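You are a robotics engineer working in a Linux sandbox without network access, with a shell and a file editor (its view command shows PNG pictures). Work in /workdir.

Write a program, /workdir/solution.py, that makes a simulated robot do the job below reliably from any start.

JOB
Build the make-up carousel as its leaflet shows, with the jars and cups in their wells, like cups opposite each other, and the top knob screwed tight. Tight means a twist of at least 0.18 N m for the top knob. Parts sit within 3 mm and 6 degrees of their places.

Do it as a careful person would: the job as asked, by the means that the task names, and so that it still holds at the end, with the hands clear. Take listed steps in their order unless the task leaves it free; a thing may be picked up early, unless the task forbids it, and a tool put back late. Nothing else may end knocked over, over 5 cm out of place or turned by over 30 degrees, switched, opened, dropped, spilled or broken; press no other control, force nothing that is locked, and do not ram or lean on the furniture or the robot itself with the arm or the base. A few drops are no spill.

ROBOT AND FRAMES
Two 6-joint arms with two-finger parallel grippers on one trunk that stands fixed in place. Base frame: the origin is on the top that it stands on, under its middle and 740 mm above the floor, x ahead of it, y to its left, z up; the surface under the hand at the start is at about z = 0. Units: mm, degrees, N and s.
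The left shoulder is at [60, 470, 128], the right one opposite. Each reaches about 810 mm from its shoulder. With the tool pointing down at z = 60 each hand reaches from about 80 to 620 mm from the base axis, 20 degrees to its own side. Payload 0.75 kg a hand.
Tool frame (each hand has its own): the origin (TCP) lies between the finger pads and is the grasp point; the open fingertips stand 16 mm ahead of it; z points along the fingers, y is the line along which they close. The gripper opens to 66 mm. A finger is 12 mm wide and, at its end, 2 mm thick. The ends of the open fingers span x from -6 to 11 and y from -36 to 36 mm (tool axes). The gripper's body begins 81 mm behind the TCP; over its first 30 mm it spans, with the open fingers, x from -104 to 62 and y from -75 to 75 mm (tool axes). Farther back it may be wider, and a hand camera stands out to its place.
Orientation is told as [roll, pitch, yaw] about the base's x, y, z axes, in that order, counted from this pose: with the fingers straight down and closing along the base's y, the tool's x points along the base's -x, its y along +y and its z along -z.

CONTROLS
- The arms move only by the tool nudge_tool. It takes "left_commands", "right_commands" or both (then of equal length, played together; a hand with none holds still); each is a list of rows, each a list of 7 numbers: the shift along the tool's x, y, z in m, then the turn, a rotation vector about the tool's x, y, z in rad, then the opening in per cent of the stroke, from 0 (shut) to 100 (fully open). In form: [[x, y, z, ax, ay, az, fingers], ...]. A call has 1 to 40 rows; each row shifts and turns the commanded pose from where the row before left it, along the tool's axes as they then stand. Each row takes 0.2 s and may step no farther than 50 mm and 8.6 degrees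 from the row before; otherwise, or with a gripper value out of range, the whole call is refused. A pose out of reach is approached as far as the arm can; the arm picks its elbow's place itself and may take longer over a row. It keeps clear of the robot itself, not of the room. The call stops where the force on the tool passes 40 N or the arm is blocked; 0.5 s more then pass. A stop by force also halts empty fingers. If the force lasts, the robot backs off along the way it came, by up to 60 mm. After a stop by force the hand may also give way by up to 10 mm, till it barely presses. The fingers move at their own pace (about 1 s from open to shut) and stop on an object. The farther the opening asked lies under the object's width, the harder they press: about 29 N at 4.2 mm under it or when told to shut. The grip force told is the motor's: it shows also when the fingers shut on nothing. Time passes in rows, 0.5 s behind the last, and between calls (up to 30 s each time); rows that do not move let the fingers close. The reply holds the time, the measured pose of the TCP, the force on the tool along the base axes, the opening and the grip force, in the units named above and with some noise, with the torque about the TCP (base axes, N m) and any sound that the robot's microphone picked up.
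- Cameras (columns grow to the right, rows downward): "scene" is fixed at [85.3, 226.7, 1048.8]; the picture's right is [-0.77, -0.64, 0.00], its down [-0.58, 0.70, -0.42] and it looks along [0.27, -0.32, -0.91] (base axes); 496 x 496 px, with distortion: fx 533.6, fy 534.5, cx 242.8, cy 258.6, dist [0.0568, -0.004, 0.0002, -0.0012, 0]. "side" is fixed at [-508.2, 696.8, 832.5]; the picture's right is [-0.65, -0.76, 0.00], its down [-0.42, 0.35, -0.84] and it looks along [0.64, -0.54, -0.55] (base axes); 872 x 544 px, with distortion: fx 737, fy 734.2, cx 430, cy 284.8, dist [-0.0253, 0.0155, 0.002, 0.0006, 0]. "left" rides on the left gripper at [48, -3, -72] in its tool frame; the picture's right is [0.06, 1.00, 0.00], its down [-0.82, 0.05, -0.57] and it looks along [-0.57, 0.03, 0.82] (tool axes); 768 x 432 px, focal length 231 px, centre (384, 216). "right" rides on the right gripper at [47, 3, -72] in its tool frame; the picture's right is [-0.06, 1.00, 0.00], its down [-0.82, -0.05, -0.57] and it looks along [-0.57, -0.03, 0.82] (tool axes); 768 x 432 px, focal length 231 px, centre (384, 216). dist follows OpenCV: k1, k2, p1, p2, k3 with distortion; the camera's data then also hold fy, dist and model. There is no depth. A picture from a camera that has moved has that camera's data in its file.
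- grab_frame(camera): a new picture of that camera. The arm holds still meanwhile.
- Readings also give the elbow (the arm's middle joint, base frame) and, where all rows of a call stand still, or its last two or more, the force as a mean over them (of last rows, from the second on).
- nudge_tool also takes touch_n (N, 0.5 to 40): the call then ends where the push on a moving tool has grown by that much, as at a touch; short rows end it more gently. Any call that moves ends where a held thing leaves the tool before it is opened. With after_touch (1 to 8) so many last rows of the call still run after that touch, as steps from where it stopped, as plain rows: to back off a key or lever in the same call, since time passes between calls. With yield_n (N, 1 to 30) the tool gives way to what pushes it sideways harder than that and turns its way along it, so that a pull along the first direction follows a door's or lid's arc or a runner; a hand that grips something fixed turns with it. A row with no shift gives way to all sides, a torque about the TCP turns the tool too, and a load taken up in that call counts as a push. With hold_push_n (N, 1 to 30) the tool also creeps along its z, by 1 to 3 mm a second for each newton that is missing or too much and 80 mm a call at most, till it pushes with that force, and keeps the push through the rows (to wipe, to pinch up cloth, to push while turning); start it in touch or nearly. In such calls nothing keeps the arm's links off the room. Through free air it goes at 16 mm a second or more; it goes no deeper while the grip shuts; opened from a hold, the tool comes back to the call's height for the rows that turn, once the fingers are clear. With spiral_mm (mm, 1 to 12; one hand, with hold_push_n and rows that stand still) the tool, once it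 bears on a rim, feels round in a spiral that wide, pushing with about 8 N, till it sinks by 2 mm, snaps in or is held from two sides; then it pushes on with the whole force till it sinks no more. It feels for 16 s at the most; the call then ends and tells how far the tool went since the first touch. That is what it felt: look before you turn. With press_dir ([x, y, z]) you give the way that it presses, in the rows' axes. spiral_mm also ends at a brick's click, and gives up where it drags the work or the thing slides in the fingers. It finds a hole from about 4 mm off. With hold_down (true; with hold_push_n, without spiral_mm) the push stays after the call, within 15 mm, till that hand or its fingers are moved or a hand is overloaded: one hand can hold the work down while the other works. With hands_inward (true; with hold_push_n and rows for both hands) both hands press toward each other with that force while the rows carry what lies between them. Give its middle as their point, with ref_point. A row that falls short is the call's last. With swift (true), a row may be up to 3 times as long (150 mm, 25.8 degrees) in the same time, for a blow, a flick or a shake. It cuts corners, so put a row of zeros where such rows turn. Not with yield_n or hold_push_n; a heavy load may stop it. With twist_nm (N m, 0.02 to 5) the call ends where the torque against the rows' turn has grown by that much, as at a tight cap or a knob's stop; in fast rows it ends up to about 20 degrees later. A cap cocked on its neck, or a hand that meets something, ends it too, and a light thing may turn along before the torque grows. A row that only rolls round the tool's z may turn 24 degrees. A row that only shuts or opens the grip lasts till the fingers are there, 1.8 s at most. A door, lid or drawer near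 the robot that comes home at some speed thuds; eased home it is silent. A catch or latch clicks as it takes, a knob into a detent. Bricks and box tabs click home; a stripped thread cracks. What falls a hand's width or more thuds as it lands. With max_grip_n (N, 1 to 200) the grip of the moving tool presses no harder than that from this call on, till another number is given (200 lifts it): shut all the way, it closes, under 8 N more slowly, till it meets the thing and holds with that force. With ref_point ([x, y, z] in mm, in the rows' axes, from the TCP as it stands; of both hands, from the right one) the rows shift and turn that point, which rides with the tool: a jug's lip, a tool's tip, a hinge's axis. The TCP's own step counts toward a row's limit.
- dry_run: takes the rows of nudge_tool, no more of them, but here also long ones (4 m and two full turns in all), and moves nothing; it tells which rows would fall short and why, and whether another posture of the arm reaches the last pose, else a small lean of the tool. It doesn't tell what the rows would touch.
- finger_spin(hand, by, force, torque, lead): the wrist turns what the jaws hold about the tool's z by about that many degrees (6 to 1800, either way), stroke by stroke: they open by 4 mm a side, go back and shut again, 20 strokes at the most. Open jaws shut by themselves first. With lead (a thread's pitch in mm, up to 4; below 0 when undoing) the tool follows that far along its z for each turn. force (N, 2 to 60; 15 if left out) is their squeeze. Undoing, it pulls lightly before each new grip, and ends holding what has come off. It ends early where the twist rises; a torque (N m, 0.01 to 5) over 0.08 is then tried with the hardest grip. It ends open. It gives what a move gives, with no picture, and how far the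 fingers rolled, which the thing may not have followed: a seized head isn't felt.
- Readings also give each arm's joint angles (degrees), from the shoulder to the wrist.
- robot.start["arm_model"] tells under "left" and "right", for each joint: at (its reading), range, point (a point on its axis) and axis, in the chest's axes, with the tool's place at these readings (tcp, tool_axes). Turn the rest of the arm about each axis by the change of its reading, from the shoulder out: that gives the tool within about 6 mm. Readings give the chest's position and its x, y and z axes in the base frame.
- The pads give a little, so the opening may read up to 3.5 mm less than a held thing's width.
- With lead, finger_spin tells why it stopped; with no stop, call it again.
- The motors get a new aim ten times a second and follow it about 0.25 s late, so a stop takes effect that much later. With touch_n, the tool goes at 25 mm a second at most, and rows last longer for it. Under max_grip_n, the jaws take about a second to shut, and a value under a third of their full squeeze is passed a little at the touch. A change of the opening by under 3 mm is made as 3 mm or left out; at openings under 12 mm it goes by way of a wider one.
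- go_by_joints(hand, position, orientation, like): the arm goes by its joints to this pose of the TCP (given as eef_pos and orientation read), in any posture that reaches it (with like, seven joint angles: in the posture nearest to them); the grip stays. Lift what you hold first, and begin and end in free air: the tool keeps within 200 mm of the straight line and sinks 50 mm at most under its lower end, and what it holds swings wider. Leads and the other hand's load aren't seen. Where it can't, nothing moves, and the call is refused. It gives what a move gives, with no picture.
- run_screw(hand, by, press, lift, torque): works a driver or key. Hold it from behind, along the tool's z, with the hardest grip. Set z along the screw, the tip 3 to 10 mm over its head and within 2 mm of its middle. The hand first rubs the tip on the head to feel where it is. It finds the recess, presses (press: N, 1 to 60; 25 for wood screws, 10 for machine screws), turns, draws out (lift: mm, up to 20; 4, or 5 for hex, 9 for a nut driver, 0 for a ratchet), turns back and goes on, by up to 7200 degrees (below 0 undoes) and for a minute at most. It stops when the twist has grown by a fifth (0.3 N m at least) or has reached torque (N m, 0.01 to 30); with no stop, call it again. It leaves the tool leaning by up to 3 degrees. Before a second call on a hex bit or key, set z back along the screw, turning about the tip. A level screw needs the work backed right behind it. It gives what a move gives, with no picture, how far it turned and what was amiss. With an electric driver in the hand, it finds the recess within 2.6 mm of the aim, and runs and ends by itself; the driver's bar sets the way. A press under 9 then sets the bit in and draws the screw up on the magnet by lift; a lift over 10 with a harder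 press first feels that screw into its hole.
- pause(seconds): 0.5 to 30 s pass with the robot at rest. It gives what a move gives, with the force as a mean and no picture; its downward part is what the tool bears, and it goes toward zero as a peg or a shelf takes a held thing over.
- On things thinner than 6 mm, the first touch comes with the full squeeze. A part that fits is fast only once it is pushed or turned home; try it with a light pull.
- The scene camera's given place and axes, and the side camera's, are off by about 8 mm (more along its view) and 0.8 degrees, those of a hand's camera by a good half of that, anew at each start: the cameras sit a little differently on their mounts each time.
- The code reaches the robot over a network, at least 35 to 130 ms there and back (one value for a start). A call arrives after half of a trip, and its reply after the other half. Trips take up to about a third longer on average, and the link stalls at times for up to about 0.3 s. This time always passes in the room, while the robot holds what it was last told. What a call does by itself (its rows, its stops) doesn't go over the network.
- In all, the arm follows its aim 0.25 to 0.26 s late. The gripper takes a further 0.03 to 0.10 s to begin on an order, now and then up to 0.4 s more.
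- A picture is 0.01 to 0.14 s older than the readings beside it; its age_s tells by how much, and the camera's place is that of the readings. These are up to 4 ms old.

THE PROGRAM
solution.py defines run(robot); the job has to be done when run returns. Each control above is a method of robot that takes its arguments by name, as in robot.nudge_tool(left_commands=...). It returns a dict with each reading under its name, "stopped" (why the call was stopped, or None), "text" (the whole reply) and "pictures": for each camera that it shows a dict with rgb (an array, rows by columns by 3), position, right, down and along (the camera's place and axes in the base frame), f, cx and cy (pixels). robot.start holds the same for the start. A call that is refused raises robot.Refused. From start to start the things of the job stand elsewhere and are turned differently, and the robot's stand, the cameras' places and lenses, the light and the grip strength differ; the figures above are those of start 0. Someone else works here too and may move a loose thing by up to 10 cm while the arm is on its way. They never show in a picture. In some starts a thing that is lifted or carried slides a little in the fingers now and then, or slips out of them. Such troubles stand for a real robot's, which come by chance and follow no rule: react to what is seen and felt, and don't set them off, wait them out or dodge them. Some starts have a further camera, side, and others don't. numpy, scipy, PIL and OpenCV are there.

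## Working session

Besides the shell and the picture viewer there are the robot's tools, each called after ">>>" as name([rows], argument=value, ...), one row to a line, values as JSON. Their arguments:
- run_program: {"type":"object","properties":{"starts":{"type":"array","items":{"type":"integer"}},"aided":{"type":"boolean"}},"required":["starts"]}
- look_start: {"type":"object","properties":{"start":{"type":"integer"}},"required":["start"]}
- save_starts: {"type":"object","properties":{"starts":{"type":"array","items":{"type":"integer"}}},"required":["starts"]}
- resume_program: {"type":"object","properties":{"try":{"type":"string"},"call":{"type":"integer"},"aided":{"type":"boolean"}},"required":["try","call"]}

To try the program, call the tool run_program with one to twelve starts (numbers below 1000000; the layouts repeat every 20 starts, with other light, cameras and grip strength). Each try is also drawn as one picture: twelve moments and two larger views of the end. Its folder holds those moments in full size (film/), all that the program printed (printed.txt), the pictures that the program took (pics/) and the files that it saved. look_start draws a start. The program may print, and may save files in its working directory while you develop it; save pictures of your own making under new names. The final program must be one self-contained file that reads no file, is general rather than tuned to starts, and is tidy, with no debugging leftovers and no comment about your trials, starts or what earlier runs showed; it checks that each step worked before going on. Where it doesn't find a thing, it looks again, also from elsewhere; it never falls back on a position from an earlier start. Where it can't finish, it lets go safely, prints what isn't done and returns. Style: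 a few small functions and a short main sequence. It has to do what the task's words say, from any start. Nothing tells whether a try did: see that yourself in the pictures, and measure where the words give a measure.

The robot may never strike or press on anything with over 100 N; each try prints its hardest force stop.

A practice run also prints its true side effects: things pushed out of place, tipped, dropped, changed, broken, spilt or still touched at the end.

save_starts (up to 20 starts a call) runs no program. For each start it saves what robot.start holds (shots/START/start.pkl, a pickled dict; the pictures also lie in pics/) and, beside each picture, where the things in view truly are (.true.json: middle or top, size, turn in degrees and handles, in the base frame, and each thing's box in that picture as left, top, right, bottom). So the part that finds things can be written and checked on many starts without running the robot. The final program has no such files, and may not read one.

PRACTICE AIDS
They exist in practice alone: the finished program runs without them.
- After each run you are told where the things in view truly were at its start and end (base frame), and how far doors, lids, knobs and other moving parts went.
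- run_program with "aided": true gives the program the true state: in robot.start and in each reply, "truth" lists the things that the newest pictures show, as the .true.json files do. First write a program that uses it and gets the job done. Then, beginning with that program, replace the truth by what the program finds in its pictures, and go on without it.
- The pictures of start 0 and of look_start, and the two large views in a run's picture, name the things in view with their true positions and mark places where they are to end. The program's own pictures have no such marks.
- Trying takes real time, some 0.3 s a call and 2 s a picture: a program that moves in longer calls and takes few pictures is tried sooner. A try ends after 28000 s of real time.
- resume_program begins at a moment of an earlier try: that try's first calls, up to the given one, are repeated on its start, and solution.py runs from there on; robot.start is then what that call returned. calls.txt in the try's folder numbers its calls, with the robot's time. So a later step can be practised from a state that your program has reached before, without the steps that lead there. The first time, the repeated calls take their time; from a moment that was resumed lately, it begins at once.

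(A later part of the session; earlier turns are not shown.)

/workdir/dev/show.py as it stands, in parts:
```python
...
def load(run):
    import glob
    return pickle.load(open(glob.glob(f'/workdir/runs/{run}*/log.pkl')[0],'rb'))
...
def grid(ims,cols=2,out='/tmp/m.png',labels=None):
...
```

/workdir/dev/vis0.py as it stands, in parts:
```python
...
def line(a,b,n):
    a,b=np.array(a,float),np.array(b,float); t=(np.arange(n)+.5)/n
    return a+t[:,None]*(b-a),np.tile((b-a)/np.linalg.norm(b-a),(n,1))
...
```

>>> run_program(starts=[0], aided=true)

```text
start 0: the program ran to its end; ended at 211 s after 157 calls; force stops 0; side effects: carousel board is still touched; picture: runs/007_start0/film.png
truly, at the start (base frame, mm): carousel foot middle [415.0, -115.0, 91.0], turned -16.0 degrees; bearing ring middle [364.0, 297.0, 13.0], turned -159.0 degrees; spacer sleeve middle [482.0, 331.0, 16.0], turned 93.0 degrees; collar middle [272.0, -23.0, 13.0], turned -90.0 degrees; large tier middle [425.0, 140.0, 39.0], turned -90.0 degrees; small tier middle [440.0, -285.0, 29.0], turned -90.0 degrees; divider middle [365.0, -435.0, 31.0], turned -90.0 degrees; powder jar middle [294.0, 40.0, 23.0], turned 21.0 degrees; tall cup middle [290.0, -215.0, 27.0], turned -90.0 degrees; divider middle [410.0, -435.0, 31.0], turned -90.0 degrees; powder jar middle [280.0, 110.0, 23.0], turned -90.0 degrees; low cup middle [283.0, -78.0, 21.0], turned -113.0 degrees; divider middle [455.0, -435.0, 31.0], turned -90.0 degrees; powder jar middle [361.0, 13.0, 23.0], turned -52.0 degrees; tall cup middle [233.0, -485.0, 24.0], turned -35.0 degrees; divider middle [500.0, -435.0, 31.0], turned -90.0 degrees
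truly, at the end (base frame, mm): carousel foot middle [415.0, -115.0, 91.0], turned -16.0 degrees; bearing ring middle [364.0, 297.0, 13.0], turned -159.0 degrees; spacer sleeve middle [482.0, 331.0, 16.0], turned 93.0 degrees; collar middle [272.0, -23.0, 13.0], turned -90.0 degrees; large tier middle [425.0, 140.0, 39.0], turned -90.0 degrees; small tier middle [440.0, -285.0, 29.0], turned -90.0 degrees; divider middle [365.0, -435.0, 31.0], turned -90.0 degrees; powder jar middle [294.0, 40.0, 23.0], turned 21.0 degrees; tall cup middle [294.0, -218.0, 27.0], turned -90.0 degrees; divider middle [410.0, -435.0, 31.0], turned -90.0 degrees; powder jar middle [280.0, 110.0, 23.0], turned -90.0 degrees; low cup middle [283.0, -78.0, 21.0], turned -113.0 degrees; divider middle [455.0, -435.0, 31.0], turned -90.0 degrees; powder jar middle [361.0, 13.0, 23.0], turned -52.0 degrees; tall cup middle [233.0, -485.0, 24.0], turned -35.0 degrees; divider middle [500.0, -435.0, 31.0], turned -90.0 degrees
sync 0.7999999999999998 [ 0.1  0.8 -2.5] None
sync 0.7999999999999972 [ 0.5 -1.9 -2.7] None
sync 0.799999999999983 [-0.8 -1.2 -1.8] None
```

```bash
cd /workdir/dev; cat >> show.py <<'E'
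def scatter(sets,size=(330,300),lim=None,title=''):
    im=np.full((size[1],size[0],3),255,np.uint8); A=np.vstack([s for s in sets if len(s)])
    lo,hi=(A.min(0),A.max(0)) if lim is None else map(np.array,lim); f=lambda p:(int(10+(p[0]-lo[0])/(hi[0]-lo[0]+1e-9)*(size[0]-20)),int(size[1]-10-(p[1]-lo[1])/(hi[1]-lo[1]+1e-9)*(size[1]-20)))
    cv2.line(im,f((0,lo[1])),f((0,hi[1])),(180,180,180)); cv2.line(im,f((lo[0],0)),f((hi[0],0)),(180,180,180))
    for s,c in zip(sets,[(255,0,0),(0,140,0),(0,0,255),(200,0,200),(0,0,0)]):
        for p in s: cv2.circle(im,f(p),2,c,-1)
    cv2.putText(im,f'{title} x[{lo[0]:.2f},{hi[0]:.2f}] y[{lo[1]:.2f},{hi[1]:.2f}]',(3,14),0,.42,(0,0,0),1,cv2.LINE_AA); return im
E
cat > t4.py <<'E'
from show import *
E=[e for e in load('007')['log'] if e['kind']=='play']
U=np.degrees([e['qs'][0]-e['q0'] for e in E]); M=np.degrees([e['q']-e['q0'] for e in E])
grid([scatter([np.c_[U[k*50:k*50+50,j],M[k*50:k*50+50,j]] for k in range(3)],(500,400),title=f'j{j}') for j in range(6)],3)
E
python3 t4.py
```

```text
(no output)
```

View /tmp/m.png

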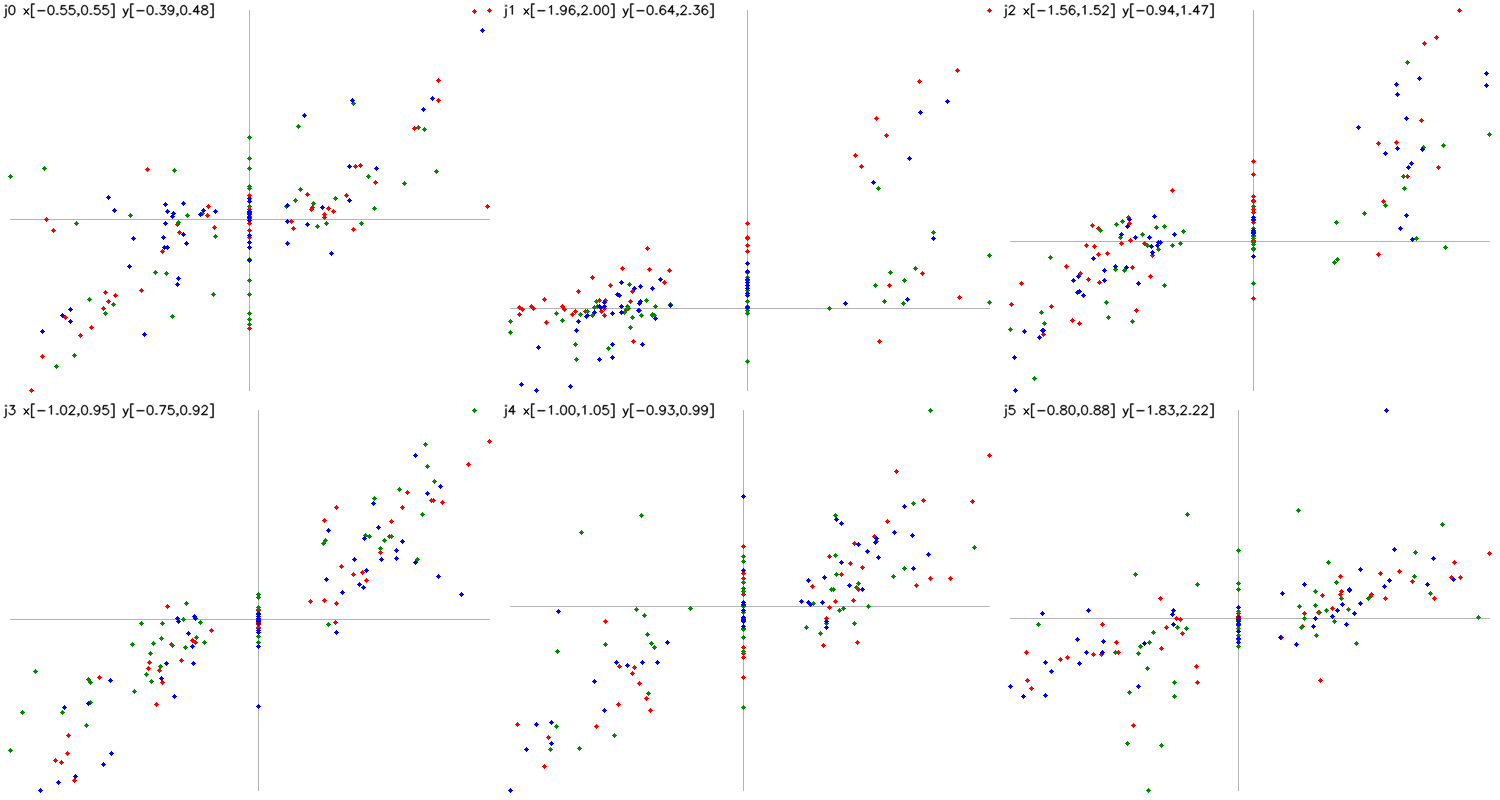

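```bash
cd /workdir; ls; ls dev runs; cat dev/lib1.py; cat dev/lib2.py | tail -n +1 | wc -l
```

```text
dev
pics
runs
shots
solution.py
start0
tools_t.py
dev:
cal0.py
lib0.py
lib1.py
lib2.py
lib3.py
mont.py
poses_large.pkl
poses_small.pkl
poses_small2.pkl
show.py
t1.py
t2.py
t3.py
t4.py
vis0.py

runs:
002_start0
003_start0
004_start0
005_start0
006_start0
007_start0
import numpy as np, pickle, time, cv2
from scipy.spatial.transform import Rotation as Rot
np.set_printoptions(suppress=True,precision=2,linewidth=200)
R0=np.diag([-1.,1,-1])
def rpy2R(o): return Rot.from_euler('xyz',o,degrees=True).as_matrix()@R0
def R2rpy(R): return Rot.from_matrix(R@R0.T).as_euler('xyz',degrees=True)
def rot(v): return cv2.Rodrigues(np.asarray(v,float))[0]
def rotvec(R): return Rot.from_matrix(R).as_rotvec()
J6=[0,1,3,4,5,6]
class Kin:
    def __init__(s,start,side):
        m=start['arm_model'][side]
        s.at=np.radians(m['at'])[J6]; s.range=np.radians(m['range'])[J6]
        off=np.array([0,0,128.])
        s.pt=np.array(m['point'])[J6]+off; s.ax=np.array(m['axis'])[J6]; s.ax/=np.linalg.norm(s.ax,axis=1)[:,None]
        s.p0=np.array(m['tcp'])+off; s.R0=Rot.from_matrix(np.array(m['tool_axes']).T).as_matrix()
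    def fk(s,q,jac=False):
        R=np.eye(3);t=np.zeros(3);A=[];P=[]
        for a,p,d in zip(s.ax,s.pt,q-s.at):
            A.append(R@a);P.append(R@p+t)
            r=rot(a*d); t=t+R@(p-r@p); R=R@r
        p=R@s.p0+t
        if not jac: return p,R@s.R0
        A=np.array(A);P=np.array(P)
        return p,R@s.R0,np.vstack([np.cross(A,p-P).T,A.T]),P
    def ik(s,p,R,q):
        q=np.array(q,float)
        for i in range(60):
            p1,R1,J,_=s.fk(q,True); e=np.r_[p-p1,200*rotvec(R@R1.T)]; J[3:]*=200
            if np.linalg.norm(e)<1e-3: break
            d=np.linalg.solve(J.T@J+4*np.eye(6),J.T@e); q=np.clip(q+d*min(1,.3/np.abs(d).max()),*s.range.T)
        return q,np.linalg.norm(e)
LOG=[]
class Arm:
    def __init__(s,robot,side):
        s.robot,s.side=robot,side; s.k=Kin(robot.start,side); s.take(robot.start); s.cp,s.cR=s.p.copy(),s.R.copy(); s.g=100; s.verbose=True
    def take(s,r):
        s.r=r; s.p=np.array(r[s.side+'_eef_pos'],float); s.R=rpy2R(r[s.side+'_orientation']); s.qr=np.radians(r[s.side+'_joint angles'])[J6]
        s.q=s.k.ik(s.p,s.R,s.qr)[0]
    def rows(s,p,R,step=40,ang=8):
        d=np.asarray(p,float)-s.cp; rv=rotvec(s.cR.T@R)
        n=int(max(1,np.ceil(np.linalg.norm(d)/step),np.ceil(np.degrees(np.linalg.norm(rv))/ang)))
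        out=[];C=s.cR
        for i in range(n):
            out.append([*(C.T@d/n/1000),*(rv/n),s.g]); C=C@rot(rv/n)
        return [[float(x) for x in r] for r in out]
    def go(s,p,R=None,step=40,hold=0,**kw):
        R=s.cR if R is None else R
        qc,e=s.k.ik(np.array(p,float),R,s.q)
        if e>0.5: print('UNREACHABLE',p,R2rpy(R),e); return None
        rows=s.rows(p,R,step)+[[0,0,0,0,0,0,s.g]]*hold
        while rows:
            r=s.robot.nudge_tool(**{s.side+'_commands':rows[:40]},**kw); rows=rows[40:]
        s.cp,s.cR=np.array(p,float),R; s.take(r); s.qc=qc
        LOG.append(dict(kind='go',side=s.side,cp=s.cp,cR=R,qc=qc,q=s.q,r={k:v for k,v in r.items() if k!='pictures'}))
        if s.verbose: print(s.side[0],r['time'],'cmd',s.cp.round(1),'err',(s.p-s.cp).round(1),'dq',np.degrees(s.q-qc),'F',r[s.side+'_contact_force'],'w',r[s.side+'_grip_width'],r['stopped'] or '')
        return r
    def snap(s,tag='',cam=None):
        r=s.robot.grab_frame(camera=cam or s.side)
        LOG.append(dict(kind='pic',side=s.side,cam=cam or s.side,tag=tag,pic=r['pictures'][cam or s.side],p=s.p,R=s.R,q=s.q,qr=s.qr,cp=s.cp,cR=s.cR,w=s.r[s.side+'_grip_width'],F=s.r[s.side+'_contact_force'],T=s.r[s.side+'_ft_torque'],truth=r.get('truth')))
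        return r['pictures'][cam or s.side]
def save(robot): pickle.dump(dict(start=robot.start,log=LOG),open('log.pkl','wb'))
97
```

View /workdir/start0/pics/000_scene.png

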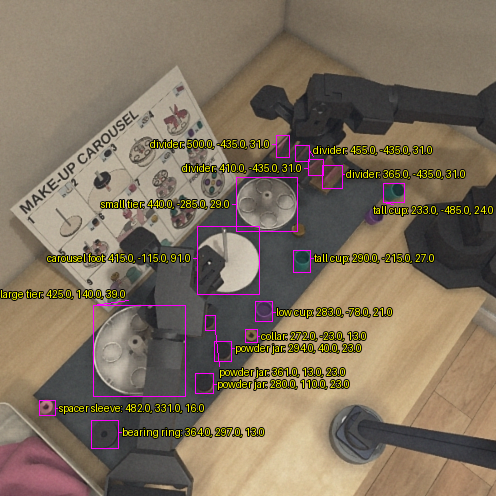

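View /workdir/start0/pics/000_side.png

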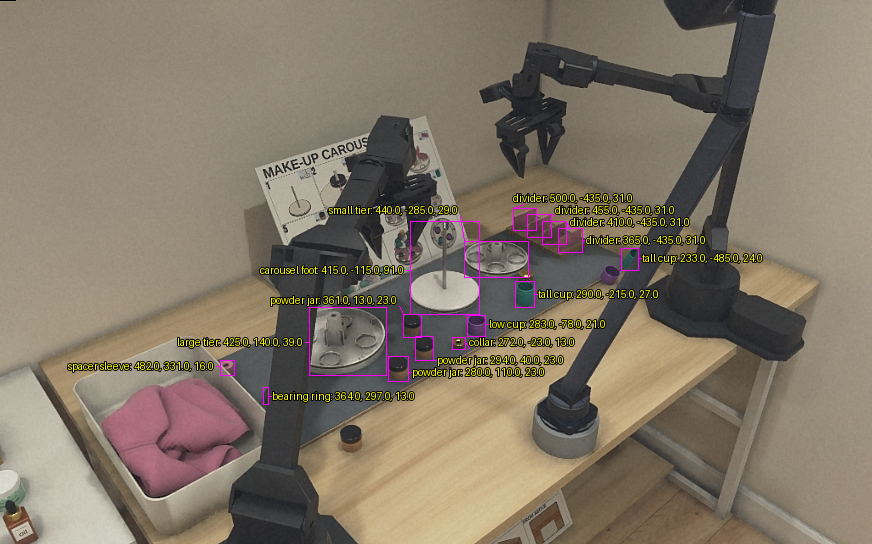

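```bash
cd /workdir; diff dev/lib1.py dev/lib3.py; cat dev/vis0.py dev/cal0.py dev/show.py tools_t.py; tail -n 30 solution.py
```

```text
62a63,84
> X0={'left':np.array([0.76,0.1,-0.1,-1.86,-1.91,-0.96,4.09,-3.82,-6.,0.4,0.2,0.08,-5.98,0.15,0.36]),
>     'right':np.array([1.14,0,0.38,-4.63,1.44,-1.41,0.93,-0.61,-1.14,-0.05,0.27,-0.05,5.25,5.98,0.27])}
> def Rz(a): return rot([0,0,np.radians(a)])
> def lean(az,tilt): return Rz(az)@rpy2R([0,-tilt,0])
> def truth(robot,name,cam='scene'):
>     r=robot.grab_frame(camera=cam)
>     return [(t['centre'],t['yaw'],t['tilt']) for t in r['truth'] if t['name']==name]
> class JArm(Arm):
>     def __init__(s,robot,side):
>         s.x=X0[side]; Arm.__init__(s,robot,side); s.qc=s.q.copy(); s.verbose=False
>     def take(s,r):
>         Arm.take(s,r); s.tp,s.tR=s.k.fk(s.q+np.radians(s.x[:6])); s.tp=s.tp+s.x[12:15]
>     def az(s,p): d=np.array(p[:2])-s.k.pt[0][:2]; return np.degrees(np.arctan2(d[1],d[0]))
>     def sync(s):
>         r=s.robot.go_by_joints(hand=s.side,position=s.p.tolist(),orientation=R2rpy(s.R).tolist(),like=s.r[s.side+'_joint angles'])
>         s.cp,s.cR,s.qc=s.p.copy(),s.R.copy(),s.q.copy(); t=s.r['time']; s.take(r); print('sync',r['time']-t,s.p-s.cp,r['stopped'])
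>     def play(s,qs,**kw):
>         rows=[]
>         for q in qs:
>             p,R=s.k.fk(q); rows+=s.rows(p,R); s.cp,s.cR=p,R
>         q0=s.q; s.qc=qs[-1]; r=s.robot.nudge_tool(**{s.side+'_commands':rows},**kw); s.take(r)
>         LOG.append(dict(kind='play',side=s.side,qs=qs,q0=q0,q=s.q,r={k:v for k,v in r.items() if k!='pictures'}))
import numpy as np, cv2
from scipy.spatial.transform import Rotation as Rot
from scipy import ndimage as ndi
np.set_printoptions(suppress=True,precision=2,linewidth=200)
def rot(v): return cv2.Rodrigues(np.asarray(v,float))[0]
def rotvec(R): return Rot.from_matrix(R).as_rotvec()
class Cam:
    def __init__(s,pic):
        s.rgb=pic['rgb']; s.img=pic['rgb'].astype(np.float32)
        s.f=np.array([pic['f'],pic.get('fy',pic['f'])]); s.c=np.array([pic['cx'],pic['cy']])-.5; s.dist=pic.get('dist')
        s.R=Rot.from_matrix(np.array([pic['right'],pic['down'],pic['along']]).T).as_matrix(); s.p=np.array(pic['position'],float)
    def proj(s,P,R=None,p=None):
        X=(P-(s.p if p is None else p))@(s.R if R is None else R)
        x=X[...,:2]/np.maximum(X[...,2:],1)
        if s.dist is not None:
            k1,k2,p1,p2,_=s.dist; r2=(x**2).sum(-1,keepdims=True); a,b=x[...,:1],x[...,1:]
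            x=x*(1+k1*r2+k2*r2**2)+np.concatenate([2*p1*a*b+p2*(r2+2*a*a),p1*(r2+2*b*b)+2*p2*a*b],-1)
        return x*s.f+s.c
    def sample(s,uv,img=None):
        img=s.img if img is None else img
        sh=uv.shape[:-1]; uv=uv.reshape(sh[0],-1,2).astype(np.float32)
        o=cv2.remap(img,uv[...,0],uv[...,1],cv2.INTER_CUBIC,borderMode=cv2.BORDER_REPLICATE)
        return o.reshape(*sh,-1)
    def rectify(s,c,z,half,res,yaw=0):
        g=np.arange(-half,half,res); X,Y=np.meshgrid(g,-g)
        P=np.stack([X,Y,X*0],-1)@rot([0,0,yaw]).T+[c[0],c[1],z]
        return np.clip(s.sample(s.proj(P)),0,255).astype(np.uint8)
def circ(r,z,n=60,c=(0,0),a0=0,a1=2*np.pi):
    a=a0+(a1-a0)*(np.arange(n)+.5)/n
    return np.c_[c[0]+r*np.cos(a),c[1]+r*np.sin(a),np.full(n,z)],np.c_[-np.sin(a),np.cos(a),np.zeros(n)]
def search(cam,uv,nrm,rng,pol=None,img=None):
    """best edge along each normal: offset px, strength"""
    t=np.arange(-rng-1,rng+1.01,.5); tan=nrm[:,::-1]*[1,-1]
    S=sum(cam.sample(uv[:,None]+t[None,:,None]*nrm[:,None]+k*tan[:,None],img) for k in (-1,0,1))/3
    G=(S[:,2:]-S[:,:-2]); t=t[1:-1]
    g=np.linalg.norm(G,axis=2)/np.sqrt(G.shape[2])
    if pol is not None: g=np.where(pol[:,None]==0,g,np.maximum(G.mean(2)*pol[:,None],0))
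    pk=(g[:,1:-1]>=g[:,:-2])&(g[:,1:-1]>g[:,2:])
    sc=np.where(pk,g[:,1:-1]*np.exp(-.5*(t[1:-1]/rng)**2),0); i=sc.argmax(1)+1; r=np.arange(len(i))
    a,b,c=g[r,i-1],g[r,i],g[r,i+1]
    return t[i]+.25*(a-c)/np.minimum(a-2*b+c,-1e-6),np.where(sc.max(1)>0,b,0)
def overlay(cam,curves,c,half,s,dots=None):
    from show import zoom
    im=zoom(cam.rgb,c,half,s); hx,hy=(half,half) if np.isscalar(half) else half
    for P in curves:
        uv=(cam.proj(P)-[c[0]-hx,c[1]-hy])*s
        for u in uv:
            if np.abs(u).max()<5000: cv2.circle(im,tuple(int(x) for x in np.round(u*8)),8,(255,0,0),-1,cv2.LINE_AA,3)
    return im
from scipy.optimize import least_squares
def fingermask(cam):
    g=cv2.GaussianBlur(cam.img.mean(2),(0,0),1.5); m=(g<52).astype(np.uint8)
    m=cv2.morphologyEx(m,cv2.MORPH_OPEN,np.ones((5,5)))
    n,l=cv2.connectedComponents(m); keep=np.isin(l,[x for x in set(l[-1]) if x]); keep[:140]=0
    return cv2.dilate(keep.astype(np.uint8),np.ones((9,9)))
def measure(cam,P,T,rng,pol=None,mask=None):
    uv=cam.proj(P); t=cam.proj(P+.2*T)-uv; t/=np.linalg.norm(t,axis=1)[:,None]+1e-9; n=t[:,::-1]*[-1,1]
    h,w=cam.img.shape[:2]; ok=(uv>2).all(1)&(uv<[w-3,h-3]).all(1)&((P-cam.p)@cam.R[:,2]>10)
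    ui=np.clip(uv,0,[w-1,h-1]).astype(int)
    if mask is not None: ok&=mask[ui[:,1],ui[:,0]]==0
    d,s=search(cam,np.clip(uv,-50,2000),n,rng,pol)
    return uv+d[:,None]*n,n,np.where(ok,s,0)
def fitcam(cam,P,T,pol,rngs,mask,smin=5,prior=(10,.05),W=None):
    R0,p0=cam.R.copy(),cam.p.copy(); x=np.zeros(6)
    for rng in rngs:
        m,n,s=measure(cam,P,T,rng,pol,mask); ok=s>smin
        w=np.ones(len(P)) if W is None else W
        def res(x): return np.r_[w[ok]*((cam.proj(P[ok],rot(x[3:])@R0,p0+x[:3])-m[ok])*n[ok]).sum(1),x[:3]/prior[0]*.3,x[3:]/prior[1]*.3]
        o=least_squares(res,x,loss='cauchy',f_scale=max(.3,rng/6),x_scale=[1,1,1,.005,.005,.005]); x=o.x
        cam.R,cam.p=rot(x[3:])@R0,p0+x[:3]
    return x,np.median(np.abs(o.fun)),ok.sum()
def line(a,b,n):
    a,b=np.array(a,float),np.array(b,float); t=(np.arange(n)+.5)/n
    return a+t[:,None]*(b-a),np.tile((b-a)/np.linalg.norm(b-a),(n,1))
def cat(parts):
    return np.vstack([p[0][0] for p in parts]),np.vstack([p[0][1] for p in parts]),np.concatenate([np.full(len(p[0][0]),p[1]) for p in parts]).astype(float)
def turn(c,a): R=rot([0,0,a]); return c[0]@R.T,c[1]@R.T
def bundle(cams,masks,model,par,free,C,rngs,smin=6,posefree=True):
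    import scipy.sparse as sp
    for rng in rngs:
        P,T,pol=model(par); obs=[measure(c,P+C,T,rng,pol,m) for c,m in zip(cams,masks)]
        base=[(c.R.copy(),c.p.copy()) for c in cams]; k=len(free)
        def res(x):
            q=dict(par); q.update(zip(free,x[:k])); P=model(q)[0]+C; out=[]
            for i,(c,(m,n,s)) in enumerate(zip(cams,obs)):
                y=x[k+6*i:k+6*i+6]*posefree; ok=s>smin
                out+= [((c.proj(P[ok],rot(y[3:]/200)@base[i][0],base[i][1]+y[:3])-m[ok])*n[ok]).sum(1),x[k+6*i:k+6*i+6]*.01]
            return np.concatenate(out)
        ns=[(o[2]>smin).sum()+6 for o in obs]
        S=sp.hstack([np.ones((sum(ns),k)),sp.block_diag([np.ones((n,6)) for n in ns])])
        x=np.r_[[par[f] for f in free],np.zeros(6*len(cams))]
        from scipy.optimize._numdiff import approx_derivative, group_columns
        g=group_columns(S)
        for it in range(6):
            r=res(x); J=approx_derivative(res,x,'2-point',abs_step=1e-4,sparsity=(S,g)).toarray(); w=1/(1+(r/max(.25,rng/8))**2)
            x=x-np.linalg.solve(J.T@(J*w[:,None])+1e-4*np.eye(len(x)),J.T@(w*r))
        par.update(zip(free,x[:k]))
        for i,c in enumerate(cams):
            y=x[k+6*i:k+6*i+6]*posefree; c.R,c.p=rot(y[3:]/200)@base[i][0],base[i][1]+y[:3]
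    print({f:round(float(par[f]),2) for f in free},'med',np.median(np.abs(res(x))).round(3))
from vis0 import *; from lib1 import Kin,rpy2R
X0={'left':np.array([0.76,0.1,-0.1,-1.86,-1.91,-0.96,4.09,-3.82,-6.,0.4,0.2,0.08,-5.98,0.15,0.36]),
    'right':np.array([1.14,0,0.38,-4.63,1.44,-1.41,0.93,-0.61,-1.14,-0.05,0.27,-0.05,5.25,5.98,0.27])}
class Cal:
    def __init__(s,st,side):
        s.k=Kin(st,side); c=Cam(st['pictures'][side]); R=rpy2R(st[side+'_orientation']); s.side=side
        s.Rc=R.T@c.R; s.tc=np.array([47.45,-2.85 if side=='left' else 2.85,-71.7]); s.b=c.p-R@s.tc-st[side+'_eef_pos']; s.x=X0[side]
    def cam(s,e):
        c=Cam(e['pic']); R=c.R@s.Rc.T; q=s.k.ik(c.p-s.b-R@s.tc,R,e['q'])[0]; x=s.x
        p1,R1=s.k.fk(q+np.radians(x[:6])); c.tp,c.tR=p1+x[12:15],R1
        c.p=c.tp+R1@(s.tc+x[6:9]); c.R=R1@rot(np.radians(x[9:12]))@s.Rc; return c
import pickle,numpy as np,cv2
def load(run):
    import glob
    return pickle.load(open(glob.glob(f'/workdir/runs/{run}*/log.pkl')[0],'rb'))
def pics(run,tag=None): return [e for e in load(run)['log'] if e['kind']=='pic' and (tag is None or e['tag']==tag)]
def grid(ims,cols=2,out='/tmp/m.png',labels=None):
    h=max(i.shape[0] for i in ims);w=max(i.shape[1] for i in ims)
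    W=np.zeros((h*((len(ims)+cols-1)//cols),w*cols,3),np.uint8)
    for j,i in enumerate(ims):
        i=np.ascontiguousarray(i)
        if i.ndim==2: i=np.dstack([i]*3)
        if labels: cv2.putText(i,str(labels[j]),(3,14),0,.5,(255,255,0),1,cv2.LINE_AA)
        W[(j//cols)*h:(j//cols)*h+i.shape[0],(j%cols)*w:(j%cols)*w+i.shape[1]]=i
    cv2.imwrite(out,W[:,:,::-1])
def zoom(im,c,half,s):
    hx,hy=(half,half) if np.isscalar(half) else half
    M=np.array([[s,0,-(c[0]-hx)*s],[0,s,-(c[1]-hy)*s]],float)
    return cv2.warpAffine(im,M,(int(2*hx*s),int(2*hy*s)),flags=cv2.INTER_CUBIC)
def scatter(sets,size=(330,300),lim=None,title=''):
    im=np.full((size[1],size[0],3),255,np.uint8); A=np.vstack([s for s in sets if len(s)])
    lo,hi=(A.min(0),A.max(0)) if lim is None else map(np.array,lim); f=lambda p:(int(10+(p[0]-lo[0])/(hi[0]-lo[0]+1e-9)*(size[0]-20)),int(size[1]-10-(p[1]-lo[1])/(hi[1]-lo[1]+1e-9)*(size[1]-20)))
    cv2.line(im,f((0,lo[1])),f((0,hi[1])),(180,180,180)); cv2.line(im,f((lo[0],0)),f((hi[0],0)),(180,180,180))
    for s,c in zip(sets,[(255,0,0),(0,140,0),(0,0,255),(200,0,200),(0,0,0)]):
        for p in s: cv2.circle(im,f(p),2,c,-1)
    cv2.putText(im,f'{title} x[{lo[0]:.2f},{hi[0]:.2f}] y[{lo[1]:.2f},{hi[1]:.2f}]',(3,14),0,.42,(0,0,0),1,cv2.LINE_AA); return im
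import json,pickle,numpy as np
def truth(s):
    out={}
    for c in ['scene','side','left','right']:
        try: d=json.load(open(f'shots/{s}/pics/000_{c}.true.json'))
        except: continue
        for t in d['things']:
            out[(t['name'],tuple(t['centre']))]=t
    return sorted(out.values(),key=lambda t:t['name'])
    return [(t['centre'],t['yaw'],t['tilt']) for t in r['truth'] if t['name']==name]
class JArm(Arm):
    def __init__(s,robot,side):
        s.x=X0[side]; Arm.__init__(s,robot,side); s.qc=s.q.copy(); s.verbose=False
    def take(s,r):
        Arm.take(s,r); s.tp,s.tR=s.k.fk(s.q+np.radians(s.x[:6])); s.tp=s.tp+s.x[12:15]
    def az(s,p): d=np.array(p[:2])-s.k.pt[0][:2]; return np.degrees(np.arctan2(d[1],d[0]))
    def sync(s):
        r=s.robot.go_by_joints(hand=s.side,position=s.p.tolist(),orientation=R2rpy(s.R).tolist(),like=s.r[s.side+'_joint angles'])
        s.cp,s.cR,s.qc=s.p.copy(),s.R.copy(),s.q.copy(); t=s.r['time']; s.take(r); print('sync',r['time']-t,s.p-s.cp,r['stopped'])
    def play(s,qs,**kw):
        rows=[]
        for q in qs:
            p,R=s.k.fk(q); rows+=s.rows(p,R); s.cp,s.cR=p,R
        q0=s.q; s.qc=qs[-1]; r=s.robot.nudge_tool(**{s.side+'_commands':rows},**kw); s.take(r)
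        LOG.append(dict(kind='play',side=s.side,qs=qs,q0=q0,q=s.q,r={k:v for k,v in r.items() if k!='pictures'}))
def run(robot):
  try:
    L,R=JArm(robot,'left'),JArm(robot,'right'); rng=np.random.default_rng(0)
    L.go([300,280,200],lean(-30,0))
    for A,c in ((R,[165,0,185]),(R,[165,-50,50]),(R,[260,-250,70])):
        A.go(c,lean(A.az(c),0)); A.sync()
        band=np.radians([.12,1.,.7,.3,.33,.2]); 
        for i in range(50):
            u=rng.choice([-1,1],6)*(band*rng.uniform(.6,1.5,6)+np.radians(rng.uniform(0,1,6)**2*[.4,.6,.6,.6,.6,.6]))
            u=np.where(rng.random(6)<.25,0,u)
            if i%2==0: q0=A.k.ik(np.array(c,float),lean(A.az(c),0),A.q)[0]; u=np.where(np.abs(q0-A.q)>np.radians(.5),np.abs(u)*np.sign(q0-A.q),u)
            q=A.q+u; mid=q-np.clip(u,-band,band)
            A.play([q,q,q,mid])
  finally: save(robot)
```

```bash
cd /workdir; ls runs/003_start0 runs/003_start0/pics runs/006_start0 | head -100; python3 -c "
import json
t=json.load(open('shots/0/pics/000_scene.true.json'))
print(json.dumps(t)[:2500])"
```

```text
runs/003_start0:
calls.txt
film
film.png
pics
printed.txt
solution.py

runs/003_start0/pics:
000_left.json
000_left.png
000_right.json
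000_right.png
000_scene.json
000_scene.png
000_side.json
000_side.png
003_left.json
003_left.png
005_left.json
005_left.png
007_left.json
007_left.png
010_left.json
010_left.png
012_left.json
012_left.png
015_left.json
015_left.png
018_left.json
018_left.png
022_left.json
022_left.png
027_left.json
027_left.png
031_left.json
031_left.png
036_left.json
036_left.png
041_right.json
041_right.png
043_right.json
043_right.png
045_right.json
045_right.png
049_right.json
049_right.png
051_right.json
051_right.png
053_right.json
053_right.png
055_right.json
055_right.png

runs/006_start0:
calls.txt
film
film.png
log.pkl
pics
printed.txt
solution.py
{"time_s": 0.0, "things": [{"name": "carousel foot", "centre": [415.0, -115.0, 91.0], "size": [140.0, 140.0, 166.0], "yaw": -16.0, "tilt": 0, "foot_top_z": [8.0, 174.0], "box": [197, 226, 259, 294]}, {"name": "bearing ring", "centre": [364.0, 297.0, 13.0], "size": [48.0, 48.0, 10.0], "yaw": -159.0, "tilt": 0, "foot_top_z": [8.0, 18.0], "box": [91, 420, 118, 448]}, {"name": "spacer sleeve", "centre": [482.0, 331.0, 16.0], "size": [25.0, 25.0, 16.0], "yaw": 93.0, "tilt": 0, "foot_top_z": [8.0, 24.0], "box": [39, 400, 55, 415]}, {"name": "collar", "centre": [272.0, -23.0, 13.0], "size": [24.0, 24.0, 9.0], "yaw": -90.0, "tilt": 0, "foot_top_z": [8.0, 17.0], "box": [245, 329, 257, 342]}, {"name": "large tier", "centre": [425.0, 140.0, 39.0], "size": [180.0, 180.0, 62.0], "yaw": -90.0, "tilt": 0, "foot_top_z": [8.0, 70.0], "box": [93, 305, 185, 396]}, {"name": "small tier", "centre": [440.0, -285.0, 29.0], "size": [136.0, 136.0, 42.0], "yaw": -90.0, "tilt": 0, "foot_top_z": [8.0, 50.0], "box": [236, 177, 297, 231]}, {"name": "divider", "centre": [365.0, -435.0, 31.0], "size": [72.0, 4.0, 40.0], "yaw": -90.0, "tilt": 0, "foot_top_z": [11.0,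 51.0], "box": [322, 165, 342, 188]}, {"name": "powder jar", "centre": [294.0, 40.0, 23.0], "size": [33.0, 33.0, 29.0], "yaw": 21.0, "tilt": 0, "foot_top_z": [8.0, 37.0], "box": [214, 341, 231, 361]}, {"name": "tall cup", "centre": [290.0, -215.0, 27.0], "size": [34.0, 34.0, 38.0], "yaw": -90.0, "tilt": 0, "foot_top_z": [8.0, 46.0], "box": [293, 250, 310, 272]}, {"name": "divider", "centre": [410.0, -435.0, 31.0], "size": [72.0, 4.0, 40.0], "yaw": -90.0, "tilt": 0, "foot_top_z": [11.0, 51.0], "box": [308, 159, 323, 175]}, {"name": "powder jar", "centre": [280.0, 110.0, 23.0], "size": [33.0, 33.0, 29.0], "yaw": -90.0, "tilt": 0, "foot_top_z": [8.0, 37.0], "box": [195, 373, 213, 393]}, {"name": "low cup", "centre": [283.0, -78.0, 21.0], "size": [34.0, 34.0, 26.0], "yaw": -113.0, "tilt": 0, "foot_top_z": [8.0, 34.0], "box": [255, 301, 272, 321]}, {"name": "divider", "centre": [455.0, -435.0, 31.0], "size": [72.0, 4.0, 40.0], "yaw": -90.0, "tilt": 0, "foot_top_z": [11.0, 51.0], "box": [295, 145, 309, 161]}, {"name": "powder jar", "centre": [361.0, 13.0, 23.0], "size": [33.0, 33.0, 29.0], "yaw": -52.0, "tilt": 0, "foot_top_z": [8.0, 37.0], "box": [205, 315, 215, 330]}, {"name": "tall cup", "centre": [233.0, -485.0, 24.0], "size": [34.0, 34.0, 38.0], "yaw": -35.0, "tilt": 22, "foot_top_z": [-3.0, 50.0], "box": [383, 183, 404, 202]}, 
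```

```bash
cd /workdir/dev; python3 -c "
import cv2,numpy as np
from show import *
ims=[cv2.imread(f'../runs/003_start0/pics/{n}.png')[:,:,::-1] for n in ['012_left','015_left','018_left','022_left','027_left','031_left','036_left','045_right']]
grid(ims,2)
"
```

```text
(no output)
```

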